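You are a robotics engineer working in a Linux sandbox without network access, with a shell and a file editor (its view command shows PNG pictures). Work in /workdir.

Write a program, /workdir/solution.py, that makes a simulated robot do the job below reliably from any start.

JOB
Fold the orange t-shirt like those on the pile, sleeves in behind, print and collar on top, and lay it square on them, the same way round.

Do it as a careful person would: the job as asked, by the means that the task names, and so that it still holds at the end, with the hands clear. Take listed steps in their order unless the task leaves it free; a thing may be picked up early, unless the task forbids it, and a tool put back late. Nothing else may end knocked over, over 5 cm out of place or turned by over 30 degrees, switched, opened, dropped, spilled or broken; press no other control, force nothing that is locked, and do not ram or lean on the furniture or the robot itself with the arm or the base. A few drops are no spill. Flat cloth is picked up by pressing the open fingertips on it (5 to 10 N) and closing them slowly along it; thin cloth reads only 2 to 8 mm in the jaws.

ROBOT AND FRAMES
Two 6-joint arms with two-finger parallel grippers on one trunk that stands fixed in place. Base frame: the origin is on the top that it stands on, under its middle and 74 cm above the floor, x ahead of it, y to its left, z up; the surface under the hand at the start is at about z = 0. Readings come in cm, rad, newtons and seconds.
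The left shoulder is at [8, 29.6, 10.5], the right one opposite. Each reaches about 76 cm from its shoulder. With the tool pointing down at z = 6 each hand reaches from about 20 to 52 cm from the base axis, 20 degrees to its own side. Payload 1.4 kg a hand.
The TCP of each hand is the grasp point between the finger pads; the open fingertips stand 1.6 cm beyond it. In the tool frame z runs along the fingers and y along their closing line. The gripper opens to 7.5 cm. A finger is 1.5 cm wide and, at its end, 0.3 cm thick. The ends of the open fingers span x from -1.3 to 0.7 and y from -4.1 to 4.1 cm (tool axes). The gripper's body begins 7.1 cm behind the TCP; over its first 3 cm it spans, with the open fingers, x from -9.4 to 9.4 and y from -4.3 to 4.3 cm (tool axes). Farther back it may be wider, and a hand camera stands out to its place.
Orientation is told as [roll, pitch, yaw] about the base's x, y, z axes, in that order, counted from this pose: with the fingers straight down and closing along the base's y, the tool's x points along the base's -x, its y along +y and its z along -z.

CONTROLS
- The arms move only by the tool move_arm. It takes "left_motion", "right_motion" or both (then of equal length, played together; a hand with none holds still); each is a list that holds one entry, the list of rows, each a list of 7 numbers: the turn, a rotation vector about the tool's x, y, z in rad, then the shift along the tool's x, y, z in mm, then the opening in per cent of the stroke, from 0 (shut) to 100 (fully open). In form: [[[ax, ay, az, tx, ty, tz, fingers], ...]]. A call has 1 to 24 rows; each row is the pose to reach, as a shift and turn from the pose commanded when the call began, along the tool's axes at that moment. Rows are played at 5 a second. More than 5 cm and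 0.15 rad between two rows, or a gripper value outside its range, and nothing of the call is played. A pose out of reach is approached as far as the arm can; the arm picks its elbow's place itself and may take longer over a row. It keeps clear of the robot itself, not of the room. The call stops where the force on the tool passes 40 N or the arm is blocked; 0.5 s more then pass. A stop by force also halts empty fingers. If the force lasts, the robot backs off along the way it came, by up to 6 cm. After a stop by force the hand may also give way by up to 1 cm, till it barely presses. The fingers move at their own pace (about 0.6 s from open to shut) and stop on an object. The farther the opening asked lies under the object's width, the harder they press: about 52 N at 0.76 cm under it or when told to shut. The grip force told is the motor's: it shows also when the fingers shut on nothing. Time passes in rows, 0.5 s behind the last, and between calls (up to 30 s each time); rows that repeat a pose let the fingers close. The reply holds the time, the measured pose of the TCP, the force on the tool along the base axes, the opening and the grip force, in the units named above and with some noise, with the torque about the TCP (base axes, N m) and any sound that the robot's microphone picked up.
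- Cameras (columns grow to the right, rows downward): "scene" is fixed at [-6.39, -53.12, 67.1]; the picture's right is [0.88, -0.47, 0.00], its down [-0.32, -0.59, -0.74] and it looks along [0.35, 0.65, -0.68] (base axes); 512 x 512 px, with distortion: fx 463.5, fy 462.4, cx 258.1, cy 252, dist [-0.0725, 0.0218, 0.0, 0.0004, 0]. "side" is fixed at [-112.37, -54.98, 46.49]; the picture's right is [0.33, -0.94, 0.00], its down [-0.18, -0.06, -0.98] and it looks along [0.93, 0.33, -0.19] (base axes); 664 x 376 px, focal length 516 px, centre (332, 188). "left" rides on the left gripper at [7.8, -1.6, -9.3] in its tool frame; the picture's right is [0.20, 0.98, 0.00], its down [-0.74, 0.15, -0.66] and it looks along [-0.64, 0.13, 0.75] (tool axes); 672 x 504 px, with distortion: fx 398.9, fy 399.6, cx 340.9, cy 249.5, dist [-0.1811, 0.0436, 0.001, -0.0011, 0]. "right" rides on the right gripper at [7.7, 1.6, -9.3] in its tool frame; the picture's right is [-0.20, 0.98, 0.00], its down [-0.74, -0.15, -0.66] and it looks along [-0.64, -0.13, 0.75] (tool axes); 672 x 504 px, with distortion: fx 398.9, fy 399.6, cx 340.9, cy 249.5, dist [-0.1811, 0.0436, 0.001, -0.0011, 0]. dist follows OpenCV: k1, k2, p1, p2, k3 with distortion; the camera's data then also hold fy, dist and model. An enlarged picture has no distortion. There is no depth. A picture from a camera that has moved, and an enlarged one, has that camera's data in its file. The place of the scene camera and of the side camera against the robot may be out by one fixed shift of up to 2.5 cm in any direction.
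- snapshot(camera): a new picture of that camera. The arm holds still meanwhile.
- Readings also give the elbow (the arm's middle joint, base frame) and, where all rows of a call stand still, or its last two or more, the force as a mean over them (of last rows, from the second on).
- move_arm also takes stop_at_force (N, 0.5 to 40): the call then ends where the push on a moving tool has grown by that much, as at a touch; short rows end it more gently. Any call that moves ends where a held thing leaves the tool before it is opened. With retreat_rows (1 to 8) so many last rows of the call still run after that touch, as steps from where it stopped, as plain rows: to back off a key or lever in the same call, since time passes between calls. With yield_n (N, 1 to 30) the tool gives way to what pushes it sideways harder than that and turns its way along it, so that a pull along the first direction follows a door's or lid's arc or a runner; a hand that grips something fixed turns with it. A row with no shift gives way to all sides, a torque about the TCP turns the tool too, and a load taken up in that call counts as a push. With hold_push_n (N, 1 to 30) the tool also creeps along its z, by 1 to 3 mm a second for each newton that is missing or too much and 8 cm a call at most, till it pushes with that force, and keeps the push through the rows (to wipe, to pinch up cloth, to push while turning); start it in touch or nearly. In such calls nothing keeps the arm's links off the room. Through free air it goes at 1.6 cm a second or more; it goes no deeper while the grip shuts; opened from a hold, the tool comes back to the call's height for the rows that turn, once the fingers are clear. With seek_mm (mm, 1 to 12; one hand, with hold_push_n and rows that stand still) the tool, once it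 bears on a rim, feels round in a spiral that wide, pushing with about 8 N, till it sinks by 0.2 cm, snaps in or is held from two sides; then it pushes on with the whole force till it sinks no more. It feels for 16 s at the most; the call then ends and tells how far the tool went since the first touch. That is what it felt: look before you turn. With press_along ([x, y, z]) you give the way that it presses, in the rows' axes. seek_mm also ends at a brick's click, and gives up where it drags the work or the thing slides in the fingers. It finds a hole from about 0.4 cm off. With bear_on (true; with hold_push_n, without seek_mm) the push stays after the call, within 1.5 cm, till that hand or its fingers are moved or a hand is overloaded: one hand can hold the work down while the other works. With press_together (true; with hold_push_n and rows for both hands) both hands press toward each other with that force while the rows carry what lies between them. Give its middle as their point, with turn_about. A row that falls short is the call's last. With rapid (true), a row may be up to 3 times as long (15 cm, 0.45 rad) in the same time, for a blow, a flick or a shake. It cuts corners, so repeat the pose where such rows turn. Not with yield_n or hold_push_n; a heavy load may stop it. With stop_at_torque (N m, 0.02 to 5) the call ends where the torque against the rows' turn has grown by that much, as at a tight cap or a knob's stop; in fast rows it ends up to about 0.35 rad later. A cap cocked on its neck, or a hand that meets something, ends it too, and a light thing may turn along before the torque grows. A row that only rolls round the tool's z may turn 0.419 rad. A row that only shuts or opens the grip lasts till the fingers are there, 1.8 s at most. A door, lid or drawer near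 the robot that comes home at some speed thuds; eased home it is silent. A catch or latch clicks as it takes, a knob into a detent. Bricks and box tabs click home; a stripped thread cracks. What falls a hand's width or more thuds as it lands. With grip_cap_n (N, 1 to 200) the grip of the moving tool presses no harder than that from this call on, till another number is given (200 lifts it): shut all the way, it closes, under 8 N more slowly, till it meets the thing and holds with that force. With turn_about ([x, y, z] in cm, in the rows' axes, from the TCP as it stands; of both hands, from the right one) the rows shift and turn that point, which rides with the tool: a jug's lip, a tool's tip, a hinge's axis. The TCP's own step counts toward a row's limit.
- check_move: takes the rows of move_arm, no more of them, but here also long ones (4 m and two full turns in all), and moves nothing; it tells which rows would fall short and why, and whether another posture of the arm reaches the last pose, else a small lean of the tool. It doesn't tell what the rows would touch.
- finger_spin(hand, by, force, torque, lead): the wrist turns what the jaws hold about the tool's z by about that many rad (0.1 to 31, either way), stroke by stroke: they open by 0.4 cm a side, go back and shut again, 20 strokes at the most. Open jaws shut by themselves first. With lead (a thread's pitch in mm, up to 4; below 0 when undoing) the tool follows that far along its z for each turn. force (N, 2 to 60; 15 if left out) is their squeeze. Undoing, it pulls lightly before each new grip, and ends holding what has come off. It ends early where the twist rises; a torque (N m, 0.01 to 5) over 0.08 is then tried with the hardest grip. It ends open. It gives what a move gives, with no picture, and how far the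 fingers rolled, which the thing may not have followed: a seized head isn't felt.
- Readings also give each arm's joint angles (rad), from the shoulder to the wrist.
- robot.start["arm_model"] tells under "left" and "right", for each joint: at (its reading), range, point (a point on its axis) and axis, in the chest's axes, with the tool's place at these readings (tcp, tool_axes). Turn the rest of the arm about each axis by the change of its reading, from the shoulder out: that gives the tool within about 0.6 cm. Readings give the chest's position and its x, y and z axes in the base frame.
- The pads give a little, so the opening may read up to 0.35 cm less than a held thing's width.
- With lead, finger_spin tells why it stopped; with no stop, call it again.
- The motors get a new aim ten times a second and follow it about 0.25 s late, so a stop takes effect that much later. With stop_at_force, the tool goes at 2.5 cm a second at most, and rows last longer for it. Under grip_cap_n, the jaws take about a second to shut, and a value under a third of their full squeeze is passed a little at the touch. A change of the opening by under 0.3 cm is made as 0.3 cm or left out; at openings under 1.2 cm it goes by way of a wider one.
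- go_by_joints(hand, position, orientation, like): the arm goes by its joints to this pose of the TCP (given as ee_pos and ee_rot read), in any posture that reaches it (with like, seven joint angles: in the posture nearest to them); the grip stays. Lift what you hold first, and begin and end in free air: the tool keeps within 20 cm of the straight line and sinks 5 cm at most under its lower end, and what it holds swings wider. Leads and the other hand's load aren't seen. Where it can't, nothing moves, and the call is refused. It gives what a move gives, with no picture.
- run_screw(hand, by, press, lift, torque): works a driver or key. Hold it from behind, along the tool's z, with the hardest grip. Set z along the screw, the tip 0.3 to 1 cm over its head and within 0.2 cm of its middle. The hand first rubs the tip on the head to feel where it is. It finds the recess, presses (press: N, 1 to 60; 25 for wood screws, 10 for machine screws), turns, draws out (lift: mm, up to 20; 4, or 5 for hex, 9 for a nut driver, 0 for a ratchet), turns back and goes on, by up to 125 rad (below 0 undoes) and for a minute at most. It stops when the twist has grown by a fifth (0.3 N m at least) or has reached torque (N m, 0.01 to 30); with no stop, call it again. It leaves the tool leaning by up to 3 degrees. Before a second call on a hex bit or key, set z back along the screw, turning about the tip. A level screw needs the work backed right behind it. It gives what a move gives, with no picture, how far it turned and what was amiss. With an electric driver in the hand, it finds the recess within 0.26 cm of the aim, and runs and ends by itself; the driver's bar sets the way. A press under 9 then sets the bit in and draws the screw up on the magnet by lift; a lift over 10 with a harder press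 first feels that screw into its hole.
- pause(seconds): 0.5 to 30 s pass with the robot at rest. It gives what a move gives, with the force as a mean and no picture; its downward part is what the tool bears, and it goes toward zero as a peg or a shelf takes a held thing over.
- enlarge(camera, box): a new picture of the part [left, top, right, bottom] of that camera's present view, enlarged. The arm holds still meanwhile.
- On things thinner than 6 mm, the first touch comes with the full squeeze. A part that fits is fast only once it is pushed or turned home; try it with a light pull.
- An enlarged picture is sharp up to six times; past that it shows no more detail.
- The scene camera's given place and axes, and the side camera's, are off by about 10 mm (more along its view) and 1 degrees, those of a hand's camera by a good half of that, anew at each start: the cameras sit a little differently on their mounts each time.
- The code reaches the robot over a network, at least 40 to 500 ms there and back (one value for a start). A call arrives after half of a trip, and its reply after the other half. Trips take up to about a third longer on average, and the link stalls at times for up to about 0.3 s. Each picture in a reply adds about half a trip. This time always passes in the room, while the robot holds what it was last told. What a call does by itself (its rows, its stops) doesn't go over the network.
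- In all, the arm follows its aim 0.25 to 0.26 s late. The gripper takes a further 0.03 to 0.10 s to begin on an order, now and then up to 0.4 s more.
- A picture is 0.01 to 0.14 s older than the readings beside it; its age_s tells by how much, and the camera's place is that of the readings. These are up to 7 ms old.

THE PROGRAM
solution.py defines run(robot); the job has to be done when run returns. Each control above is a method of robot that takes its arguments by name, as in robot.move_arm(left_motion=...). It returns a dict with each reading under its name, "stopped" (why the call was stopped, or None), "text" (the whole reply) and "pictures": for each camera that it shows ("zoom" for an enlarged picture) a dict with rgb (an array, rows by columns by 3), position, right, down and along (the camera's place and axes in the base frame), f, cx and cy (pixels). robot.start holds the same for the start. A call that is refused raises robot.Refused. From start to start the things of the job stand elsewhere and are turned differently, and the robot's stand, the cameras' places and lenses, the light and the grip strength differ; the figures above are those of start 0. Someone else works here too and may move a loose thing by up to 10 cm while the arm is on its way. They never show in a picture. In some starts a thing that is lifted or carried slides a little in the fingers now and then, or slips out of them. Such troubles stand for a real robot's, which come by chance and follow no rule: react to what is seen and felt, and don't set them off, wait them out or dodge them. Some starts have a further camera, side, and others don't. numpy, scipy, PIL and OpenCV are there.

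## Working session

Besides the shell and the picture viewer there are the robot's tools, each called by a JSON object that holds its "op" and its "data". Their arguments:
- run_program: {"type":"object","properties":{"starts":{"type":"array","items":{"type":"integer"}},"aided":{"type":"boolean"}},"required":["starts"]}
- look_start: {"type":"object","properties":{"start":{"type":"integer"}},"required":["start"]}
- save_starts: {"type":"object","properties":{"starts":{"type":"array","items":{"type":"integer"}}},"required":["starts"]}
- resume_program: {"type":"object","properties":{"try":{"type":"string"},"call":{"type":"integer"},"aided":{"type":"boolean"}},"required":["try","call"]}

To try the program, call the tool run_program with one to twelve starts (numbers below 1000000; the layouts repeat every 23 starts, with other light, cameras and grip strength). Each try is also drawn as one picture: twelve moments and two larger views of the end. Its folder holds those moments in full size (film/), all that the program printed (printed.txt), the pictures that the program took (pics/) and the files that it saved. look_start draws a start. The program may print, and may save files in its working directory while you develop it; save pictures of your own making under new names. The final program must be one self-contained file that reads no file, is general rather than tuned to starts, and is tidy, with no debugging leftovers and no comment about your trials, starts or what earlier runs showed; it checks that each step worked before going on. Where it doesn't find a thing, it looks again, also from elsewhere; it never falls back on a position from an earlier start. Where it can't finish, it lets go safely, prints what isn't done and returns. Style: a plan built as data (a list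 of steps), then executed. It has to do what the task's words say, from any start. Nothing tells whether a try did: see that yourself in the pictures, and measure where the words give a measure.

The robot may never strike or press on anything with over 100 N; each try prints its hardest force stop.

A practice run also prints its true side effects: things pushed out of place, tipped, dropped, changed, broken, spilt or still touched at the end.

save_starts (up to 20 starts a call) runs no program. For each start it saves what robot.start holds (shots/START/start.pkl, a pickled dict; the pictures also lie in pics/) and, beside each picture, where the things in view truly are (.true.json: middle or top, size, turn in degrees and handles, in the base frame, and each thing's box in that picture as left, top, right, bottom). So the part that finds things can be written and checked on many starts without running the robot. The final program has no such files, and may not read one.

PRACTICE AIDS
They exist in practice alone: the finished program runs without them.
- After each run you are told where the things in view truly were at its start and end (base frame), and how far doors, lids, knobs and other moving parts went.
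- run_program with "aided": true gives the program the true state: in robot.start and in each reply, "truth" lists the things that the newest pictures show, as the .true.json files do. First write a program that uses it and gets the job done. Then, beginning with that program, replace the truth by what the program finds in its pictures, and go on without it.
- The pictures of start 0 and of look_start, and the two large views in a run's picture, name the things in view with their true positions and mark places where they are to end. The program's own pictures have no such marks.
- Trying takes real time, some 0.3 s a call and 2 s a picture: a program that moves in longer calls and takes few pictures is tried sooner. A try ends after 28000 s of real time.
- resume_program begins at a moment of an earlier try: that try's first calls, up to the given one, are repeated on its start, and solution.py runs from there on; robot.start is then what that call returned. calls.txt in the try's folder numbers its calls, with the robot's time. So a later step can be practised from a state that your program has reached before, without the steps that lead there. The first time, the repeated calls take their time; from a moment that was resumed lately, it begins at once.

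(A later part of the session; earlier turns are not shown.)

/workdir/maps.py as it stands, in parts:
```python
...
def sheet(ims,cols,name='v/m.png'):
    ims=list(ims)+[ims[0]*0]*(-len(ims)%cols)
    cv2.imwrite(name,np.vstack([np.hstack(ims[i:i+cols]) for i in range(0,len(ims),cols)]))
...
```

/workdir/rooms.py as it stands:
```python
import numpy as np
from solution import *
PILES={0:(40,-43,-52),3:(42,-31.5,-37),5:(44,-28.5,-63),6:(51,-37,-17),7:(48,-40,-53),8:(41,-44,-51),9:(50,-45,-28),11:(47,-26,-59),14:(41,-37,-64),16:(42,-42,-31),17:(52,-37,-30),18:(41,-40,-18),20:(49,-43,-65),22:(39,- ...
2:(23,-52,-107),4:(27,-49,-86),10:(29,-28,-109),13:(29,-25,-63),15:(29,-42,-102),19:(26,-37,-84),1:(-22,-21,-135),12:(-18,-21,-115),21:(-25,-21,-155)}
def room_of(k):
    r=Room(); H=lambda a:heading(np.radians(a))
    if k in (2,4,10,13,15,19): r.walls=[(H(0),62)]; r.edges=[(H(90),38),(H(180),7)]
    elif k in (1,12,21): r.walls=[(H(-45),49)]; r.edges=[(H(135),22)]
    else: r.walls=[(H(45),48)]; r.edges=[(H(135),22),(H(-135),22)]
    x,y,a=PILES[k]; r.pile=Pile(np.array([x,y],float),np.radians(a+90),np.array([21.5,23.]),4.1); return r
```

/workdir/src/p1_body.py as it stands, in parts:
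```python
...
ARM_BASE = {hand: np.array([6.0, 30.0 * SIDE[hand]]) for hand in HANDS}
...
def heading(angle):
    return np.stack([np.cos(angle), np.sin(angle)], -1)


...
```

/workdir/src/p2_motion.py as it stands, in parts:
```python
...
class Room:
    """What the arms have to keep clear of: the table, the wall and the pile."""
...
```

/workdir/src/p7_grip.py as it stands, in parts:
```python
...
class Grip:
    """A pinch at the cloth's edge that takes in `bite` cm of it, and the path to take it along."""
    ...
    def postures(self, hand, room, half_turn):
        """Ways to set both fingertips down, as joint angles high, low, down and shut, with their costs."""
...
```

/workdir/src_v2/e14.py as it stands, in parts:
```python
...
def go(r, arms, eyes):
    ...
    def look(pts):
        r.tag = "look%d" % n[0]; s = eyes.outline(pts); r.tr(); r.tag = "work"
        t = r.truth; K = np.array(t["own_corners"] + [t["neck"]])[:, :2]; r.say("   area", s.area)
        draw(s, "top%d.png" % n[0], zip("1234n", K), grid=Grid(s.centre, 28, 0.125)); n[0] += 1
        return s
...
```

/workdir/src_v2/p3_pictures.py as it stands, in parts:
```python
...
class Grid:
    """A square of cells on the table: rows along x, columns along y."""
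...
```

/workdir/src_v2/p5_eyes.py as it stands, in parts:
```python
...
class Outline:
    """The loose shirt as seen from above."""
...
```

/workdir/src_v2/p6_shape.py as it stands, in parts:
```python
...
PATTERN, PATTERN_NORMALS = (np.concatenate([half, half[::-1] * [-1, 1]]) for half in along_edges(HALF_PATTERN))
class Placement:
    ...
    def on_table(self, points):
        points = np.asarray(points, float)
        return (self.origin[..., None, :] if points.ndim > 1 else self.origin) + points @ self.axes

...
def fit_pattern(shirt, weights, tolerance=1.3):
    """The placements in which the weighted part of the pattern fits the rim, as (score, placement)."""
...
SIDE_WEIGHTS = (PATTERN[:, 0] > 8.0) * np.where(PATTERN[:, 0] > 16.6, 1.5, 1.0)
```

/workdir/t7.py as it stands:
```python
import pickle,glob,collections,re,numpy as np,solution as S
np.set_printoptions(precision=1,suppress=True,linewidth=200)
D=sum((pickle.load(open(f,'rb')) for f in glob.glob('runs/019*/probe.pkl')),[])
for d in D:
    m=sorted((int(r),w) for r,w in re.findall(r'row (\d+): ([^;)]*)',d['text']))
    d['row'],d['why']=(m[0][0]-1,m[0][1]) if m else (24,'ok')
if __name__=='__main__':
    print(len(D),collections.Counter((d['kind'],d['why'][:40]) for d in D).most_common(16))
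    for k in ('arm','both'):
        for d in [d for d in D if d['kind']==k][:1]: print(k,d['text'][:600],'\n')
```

View /workdir/v/m.png

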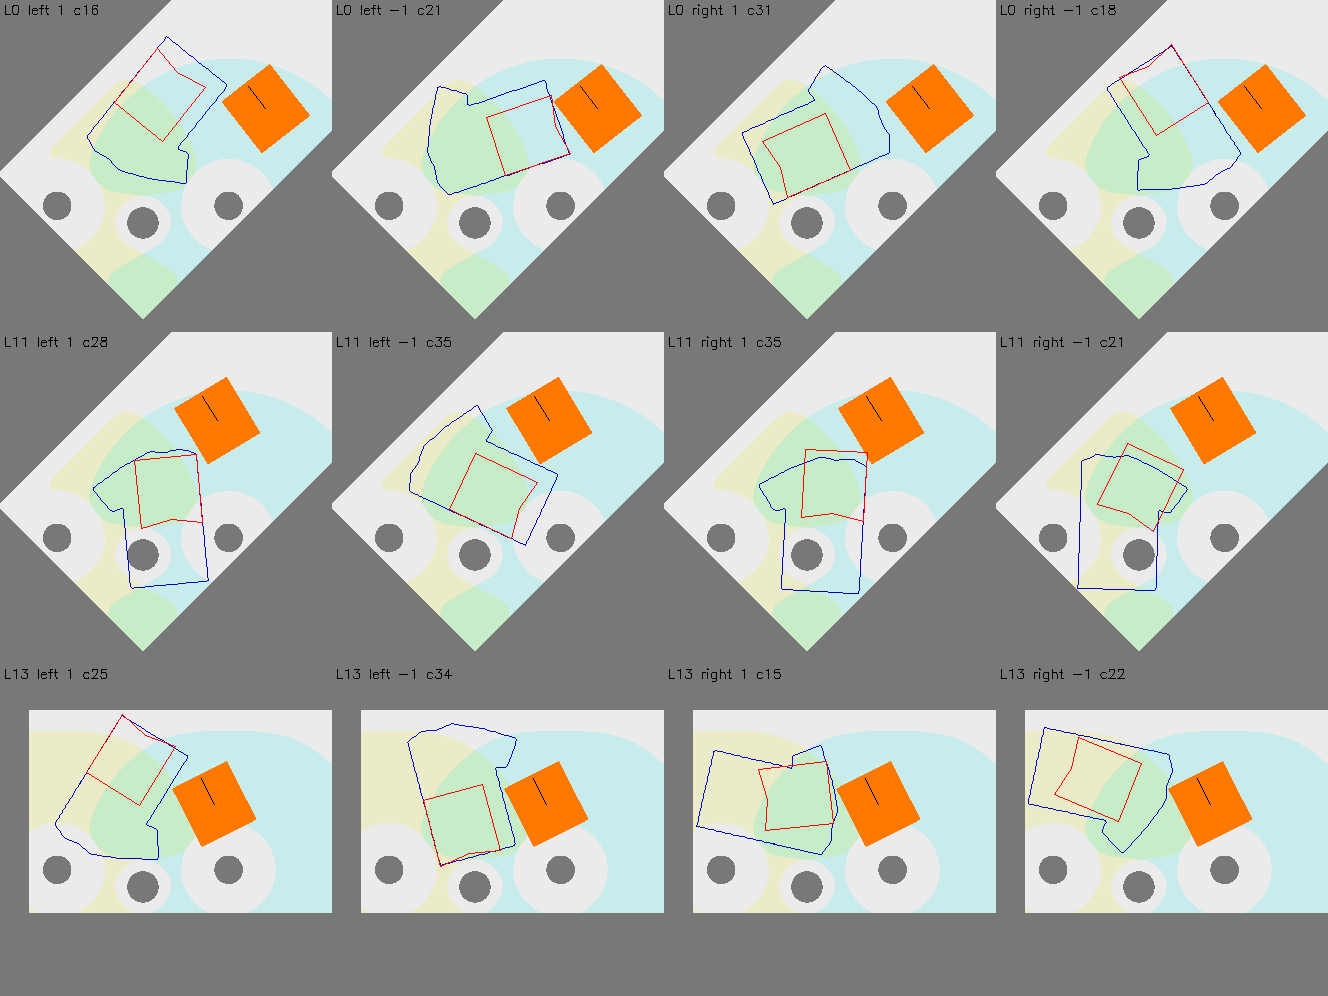

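```bash
cd /workdir; cat > t17.py <<'EOF'
from rooms import *
import time
def pc(room,h,p,d,slack=0.3):
    g=Grip(np.array(p,float),d,[],2.8,slack); c=[g.postures(h,room,k)[1] for k in (0,1)]
    return min([x[0] for x in c if len(x)]+[9.9])
r=Room(); t=time.time()
print('radius vs inward angle rel. to outward radial')
for a in (0,30,60,90,120,150,180):
    print(a,' '.join('%d:%.1f'%(R,pc(r,'left',ARM_BASE['left']+[R,0],heading(np.radians(a)))) for R in (8,10,12,14,16,18,44,46,48,50,52,54,56,58,60,62,64,66)))
print('wall distance, A')
r=room_of(0)
for h,v in (('left',-5),('left',10),('left',25),('right',30)):
  for a in (0,45,90,135):
    print(h,v,a,' '.join('%d:%.1f'%(d,pc(r,h,(48-d)*heading(np.pi/4)+v*heading(-np.pi/4),heading(np.radians(225+a)))) for d in (3,5,7,9,11,13,15,18)))
print('trunk distance')
for b in (-45,0,45,90):
  for a in (0,45,90,135):
    print(b,a,' '.join('%d:%.1f'%(d,pc(r,'left',d*heading(np.radians(b)),heading(np.radians(b+a)))) for d in (7,9,11,13,15,18)))
print(time.time()-t)
EOF
python3 t17.py
```

```text
radius vs inward angle rel. to outward radial
0 8:9.9 10:9.9 12:1.8 14:0.2 16:0.1 18:0.1 44:0.1 46:0.1 48:0.2 50:0.7 52:9.9 54:9.9 56:9.9 58:9.9 60:9.9 62:9.9 64:9.9 66:9.9
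30 8:9.9 10:9.9 12:0.5 14:0.0 16:0.0 18:0.0 44:0.0 46:0.1 48:0.1 50:0.4 52:0.5 54:0.7 56:1.5 58:9.9 60:9.9 62:9.9 64:9.9 66:9.9
60 8:9.9 10:9.9 12:1.5 14:0.5 16:0.2 18:0.0 44:0.0 46:0.1 48:0.1 50:0.2 52:0.4 54:0.5 56:0.6 58:1.0 60:1.5 62:9.9 64:9.9 66:9.9
90 8:9.9 10:9.9 12:9.9 14:2.2 16:0.6 18:0.2 44:0.0 46:0.0 48:0.1 50:0.2 52:0.2 54:0.4 56:0.5 58:0.6 60:1.1 62:9.9 64:9.9 66:9.9
120 8:9.9 10:9.9 12:9.9 14:0.9 16:0.2 18:0.1 44:0.0 46:0.0 48:0.1 50:0.2 52:0.3 54:0.4 56:0.5 58:0.7 60:1.2 62:9.9 64:9.9 66:9.9
150 8:9.9 10:9.9 12:1.7 14:0.3 16:0.0 18:0.0 44:0.0 46:0.0 48:0.1 50:0.2 52:0.4 54:0.6 56:0.8 58:1.5 60:9.9 62:9.9 64:9.9 66:9.9
180 8:9.9 10:9.9 12:9.9 14:1.2 16:0.1 18:0.1 44:0.1 46:0.1 48:0.1 50:0.3 52:0.7 54:9.9 56:9.9 58:9.9 60:9.9 62:9.9 64:9.9 66:9.9
wall distance, A
left -5 0 3:9.9 5:1.9 7:0.5 9:0.1 11:0.1 13:0.4 15:0.8 18:9.9
left -5 45 3:9.9 5:9.9 7:9.9 9:9.9 11:9.9 13:9.9 15:9.9 18:9.9
left -5 90 3:9.9 5:9.9 7:0.7 9:0.4 11:0.2 13:0.1 15:0.0 18:0.2
left -5 135 3:9.9 5:9.9 7:1.5 9:0.4 11:0.1 13:0.1 15:0.1 18:0.2
left 10 0 3:9.9 5:9.9 7:0.2 9:0.0 11:0.0 13:0.0 15:0.0 18:0.0
left 10 45 3:9.9 5:9.9 7:1.2 9:0.5 11:0.1 13:0.0 15:0.0 18:0.0
left 10 90 3:9.9 5:9.9 7:0.7 9:0.4 11:0.2 13:0.1 15:0.1 18:0.1
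left 10 135 3:9.9 5:9.9 7:1.5 9:0.4 11:0.1 13:0.1 15:0.0 18:0.0
left 25 0 3:9.9 5:9.9 7:0.5 9:0.0 11:0.0 13:0.0 15:0.0 18:0.0
left 25 45 3:9.9 5:9.9 7:1.2 9:0.5 11:0.1 13:0.0 15:0.0 18:0.0
left 25 90 3:9.9 5:9.9 7:0.7 9:0.4 11:0.2 13:0.1 15:0.1 18:0.1
left 25 135 3:9.9 5:9.9 7:9.9 9:9.9 11:0.4 13:0.0 15:0.0 18:0.0
right 30 0 3:9.9 5:9.9 7:9.9 9:9.9 11:1.0 13:0.7 15:0.3 18:0.1
right 30 45 3:9.9 5:9.9 7:1.2 9:0.6 11:0.5 13:0.3 15:0.2 18:0.1
right 30 90 3:9.9 5:9.9 7:0.6 9:0.5 11:0.4 13:0.2 15:0.2 18:0.0
right 30 135 3:9.9 5:9.9 7:9.9 9:1.0 11:0.7 13:0.5 15:0.3 18:0.1
trunk distance
-45 0 7:9.9 9:1.1 11:0.0 13:0.0 15:0.0 18:0.0
-45 45 7:9.9 9:0.1 11:0.0 13:0.0 15:0.0 18:0.0
-45 90 7:9.9 9:0.8 11:0.9 13:0.2 15:0.2 18:0.0
-45 135 7:9.9 9:0.6 11:0.2 13:0.1 15:0.1 18:0.1
0 0 7:9.9 9:1.1 11:0.0 13:0.0 15:0.0 18:0.0
0 45 7:1.8 9:0.1 11:0.0 13:0.0 15:0.0 18:0.0
0 90 7:1.4 9:0.4 11:0.3 13:0.1 15:0.1 18:0.1
0 135 7:9.9 9:0.6 11:0.5 13:0.4 15:0.1 18:0.1
45 0 7:9.9 9:1.0 11:0.0 13:0.0 15:0.0 18:0.1
45 45 7:1.9 9:0.2 11:0.1 13:0.1 15:0.1 18:0.0
45 90 7:1.6 9:0.7 11:0.4 13:0.2 15:0.1 18:0.0
45 135 7:9.9 9:9.9 11:9.9 13:9.9 15:0.4 18:0.1
90 0 7:9.9 9:1.0 11:0.1 13:0.1 15:0.0 18:0.5
90 45 7:9.9 9:1.2 11:0.9 13:0.7 15:0.5 18:9.9
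90 90 7:9.9 9:1.4 11:0.9 13:1.6 15:9.9 18:9.9
90 135 7:9.9 9:0.7 11:0.2 13:0.2 15:0.1 18:0.1
1.0943496227264404
```

```bash
cd /workdir; cat outl.py; cat t8.py | head -40; ls runs/009_start2; ls runs/009_*/top*.png | wc -l
```

```text
# rebuild Outline objects from a run's log -> cache
import pickle,numpy as np,cv2,sys,glob,lg,os
exec(''.join(open(f).read() for f in sorted(glob.glob('/workdir/src/p[1-9]*.py')))+open('/workdir/src/dev.py').read())
np.set_printoptions(precision=1,suppress=True,linewidth=190)
class Replay:
    def __init__(s,d):
        s.L=lg.load(d); cal=pickle.load(open(d+'/cal.pkl','rb')); s.start=cal[5] if len(cal)>5 else s.L[0][2]
        s.room=Room(); s.arms=Arms(s,s.room); s.eyes=Eyes(s,s.arms)
        s.arms.misread,s.eyes.mount_error,s.room.walls,s.room.edges,p=cal[:5]; s.room.pile=Pile(p["centre"],p["collar"],p["size"],p["top"])
    def snapshot(s,camera): return {'pictures':{camera:lg.pic(s.cur['pictures'][camera])}}
    def looks(s,want=lambda t:t.startswith('look')):
        out={};T={};t=None
        for name,k,r,tag in s.L:
            if 'left_ee_pos' in r: s.arms.reading=r
            for x in r.get('truth') or []:
                if 'neck' in x: t=x
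            if name=='snapshot' and want(tag): s.cur=r; out.setdefault(tag,[]).append(s.eyes.view_from(k['camera'])); T[tag]=t
        return out,T
def fused(views,g,height=0.6):
    acc=0;ws=1e-12
    for v in views:
        w=(v.steepness(g)**6*(v.from_above(v.clear,g,height)>0.99))[...,None];acc=acc+w*v.from_above(v.rgb,g,height);ws=ws+w
    return (acc/ws).astype(np.uint8)
if __name__=='__main__':
    os.makedirs('cache',exist_ok=True)
    for d in sys.argv[1:]:
        if not os.path.exists(d+'/cal.pkl'): continue
        R=Replay(d);V,T=R.looks()
        for tag,v in V.items():
            try: o=Outline(v,Grid((28,0),58,0.25),R.room.pile)
            except Failure: continue
            o.image=fused(v,o.grid);o.views=None;o.grid=None;o.truth=T[tag];o.depth=o.depth.astype(np.float32)
            pickle.dump(vars(o),open('cache/%s_%s.pkl'%(os.path.basename(d),tag),'wb'))
from t7 import *
from scipy import optimize
A=[d for d in D if d['kind']=='arm' and 'other arm' in d['why'] and d['row']>4]
J={h:np.array([d['rows'][h][d['row']-1] if h in d['hands'] else d['cmd'][h] for d in A]) for h in S.HANDS}
B={h:S.balls_of(h,J[h],4.) for h in S.HANDS}
G=np.linalg.norm(B['left'][:,:,None]-B['right'][:,None],axis=-1)-S.RADII[:,None]-S.RADII
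g=G.min((1,2)); print(len(A),np.percentile(g,[0,1,5,25,50,75,95,99,100]))
def frames(h,j):
    sh,el,kn,wr,al=S.arm_points(h,j); Y=S.spin(2,j[:,0]); p=np.cumsum(j[:,1:4],1); P,R=S.pose_of(h,j)
    return [(sh,Y@S.spin(1,p[:,0])),(el,Y@S.spin(1,p[:,1]-S.FOREARM_BEND)),(kn,Y@S.spin(1,p[:,2])),(P,R)]
def seg(a,b,c,d):
    u,v,w=b-a,d-c,a-c; dot=lambda x,y:(x*y).sum(-1); A_,B_,C_,D_,E_=dot(u,u)+1e-9,dot(u,v),dot(v,v)+1e-9,dot(u,w),dot(v,w)
    s=np.clip((B_*E_-C_*D_)/(A_*C_-B_*B_+1e-9),0,1); t=np.clip((B_*s+E_)/C_,0,1); s=np.clip((B_*t-D_)/A_,0,1)
    return np.linalg.norm(w+s[...,None]*u-t[...,None]*v,axis=-1)
F={h:frames(h,J[h]) for h in S.HANDS}
def ends(F,links,X): return [np.stack([F[l][0]+F[l][1]@x[k:k+3] for l,x in zip(links,X)],1) for k in (0,3)]
def gaps(F,links,X):
    (a,b),(c,d)=(ends(F[h],links,X) for h in S.HANDS)
    return seg(a[:,:,None],b[:,:,None],c[:,None],d[:,None])-X[:,6,None]-X[:,6]
def fit(links,X0):
    X0=np.array(X0,float); X=X0
    for fs in (2,.5):
        r=optimize.least_squares(lambda x:np.r_[gaps(F,links,x.reshape(-1,7)).min((1,2)),0.05*(x-X0.ravel())],X.ravel(),loss='soft_l1',f_scale=fs,max_nfev=25); X=r.x.reshape(-1,7)
    G=gaps(F,links,X); g=G.min((1,2)); print(np.c_[links,X,np.bincount(np.r_[G.min(1).argmin(1),G.min(2).argmin(1)],minlength=len(X))],np.percentile(g,[0,1,5,25,50,75,95,99,100]))
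    return X,g
if __name__=='__main__':
    X,g=fit([0,1,2,3,3,3],[[0,0,0,0,0,26,5],[0,0,0,0,0,25,5],[0,0,0,0,0,7,5],[-4.4,0,-16,-4.4,0,-9,5],[-8,0,-8,8,0,-10,4],[-3,0,-7,0,0,0,3]])
cal.pkl
calls.txt
dev.txt
film
film.png
log.pkl
pics
printed.txt
solution.py
top0.png
top1.png
top2.png
top3.png
top4.png
top5.png
53
```

```bash
cd /workdir; cat > t18.py <<'EOF'
from maps import *
import pickle,glob,sys
def load(f):
    o=Outline.__new__(Outline); vars(o).update(pickle.load(open(f,'rb'))); o.grid=Grid((28,0),58,0.25); return o
def tile(o,title,lines=(),marks=()):
    g=o.grid; im=np.ascontiguousarray(o.image[::-1,::-1,::-1]); n=len(im)-1
    px=lambda p:(n-((np.asarray(p)[...,:2]-g.corner)/g.cell)[...,::-1]).round().astype(np.int32)
    for l in lines: cv2.polylines(im,[px(l)],False,(255,255,0),1)
    for t,p in marks: cv2.putText(im,t,tuple(map(int,px(p))),0,0.4,(255,0,0),1)
    c=px(o.centre); im=cv2.getRectSubPix(im,(260,220),tuple(map(float,c))); cv2.putText(im,title,(2,12),0,0.4,(0,0,0),1); return im
if __name__=='__main__':
    ims=[]
    for f in sorted(glob.glob('cache/009*')):
        if 'look0' in f or 'look6' in f: continue
        o=load(f); sc,P=fit_pattern(o,SIDE_WEIGHTS)[0]; t=o.truth
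        ims.append(tile(o,'%s %.2f a%d'%(f[15:-4],sc,o.area),[P.on_table(PATTERN[SIDE_WEIGHTS>0])] if sc>.5 else [],zip('HHSSn',t['own_corners']+[t['neck']])))
    sheet(ims,5)
EOF
time python3 t18.py
```

```text
Traceback (most recent call last):
  File "/workdir/t18.py", line 15, in <module>
    o=load(f); sc,P=fit_pattern(o,SIDE_WEIGHTS)[0]; t=o.truth
                    ~~~~~~~~~~~^^^^^^^^^^^^^^^^
  File "/workdir/solution.py", line 1018, in fit_pattern
    poses, fits = poses[np.argsort(-score(poses, 2.0))[:400]], []
                                    ~~~~~^^^^^^^^^^^^
  File "/workdir/solution.py", line 1011, in score
    return agreement(shirt, placed(poses), chosen, tolerance) @ weights[chosen] / weights.sum()
           ~~~~~~~~~^^^^^^^^^^^^^^^^^^^^^^^^^^^^^^^^^^^^^^^^^
  File "/workdir/solution.py", line 997, in agreement
    facing = (shirt.outward[cells] * (PATTERN_NORMALS[chosen] @ placement.axes)).sum(-1)
              ^^^^^^^^^^^^^
AttributeError: 'Outline' object has no attribute 'outward'

real	0m0.560s
user	0m0.659s
sys	0m0.099s
```

View /workdir/v/m.png

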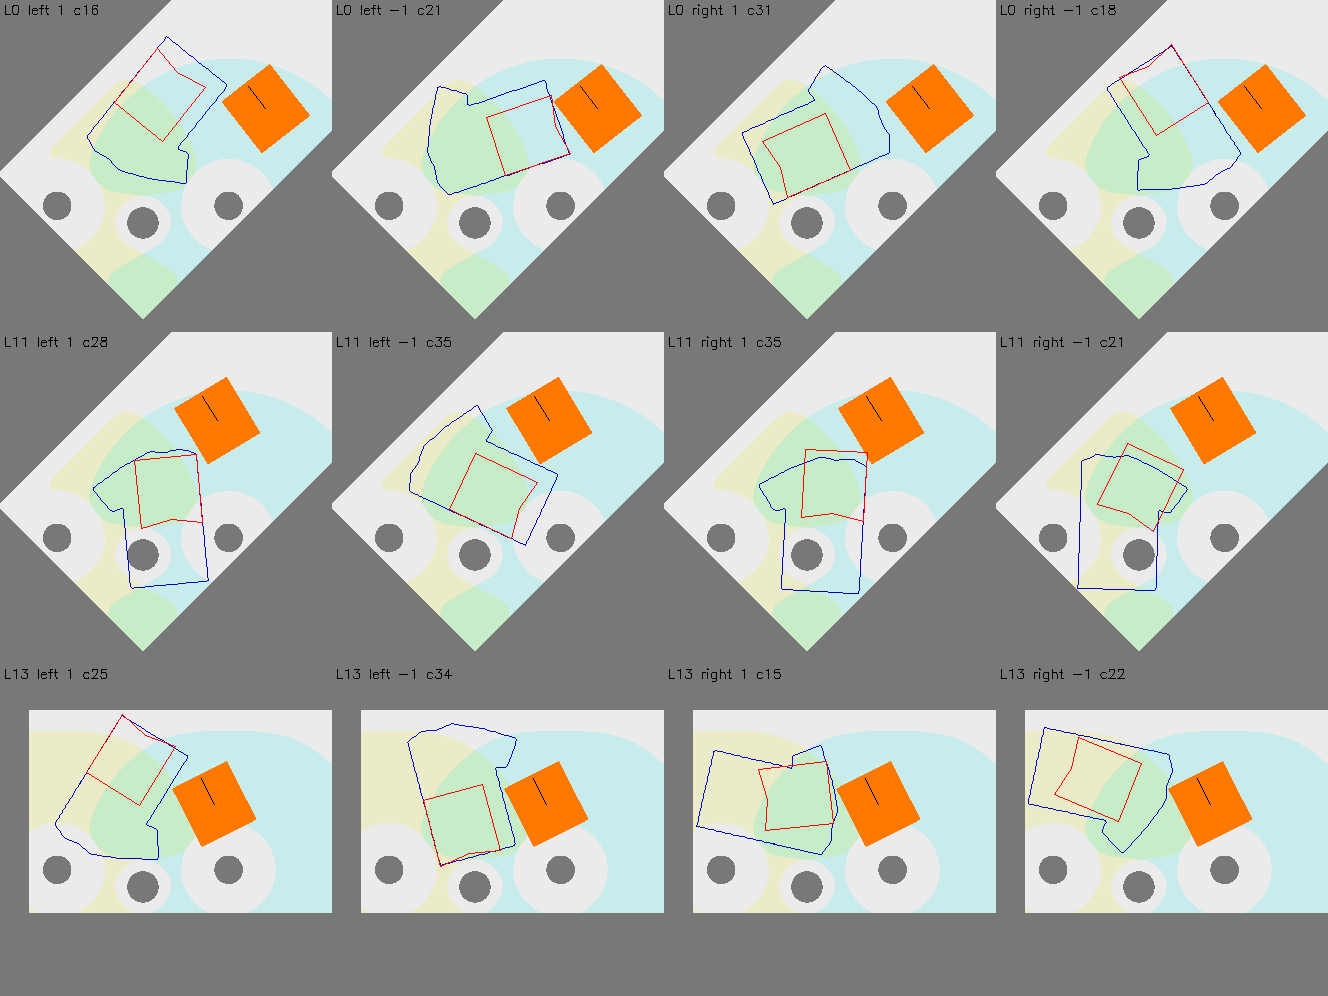

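```bash
cd /workdir; rm v/m.png; sed -i 's/o.grid=Grid((28,0),58,0.25); return o/o.grid=Grid((28,0),58,0.25); o.outward=-unit(np.stack(np.gradient(ndimage.gaussian_filter(o.depth,2.4)),-1)+1e-9); return o/' t18.py; time python3 t18.py
```

```text
real	0m6.927s
user	0m10.504s
sys	0m0.427s
```

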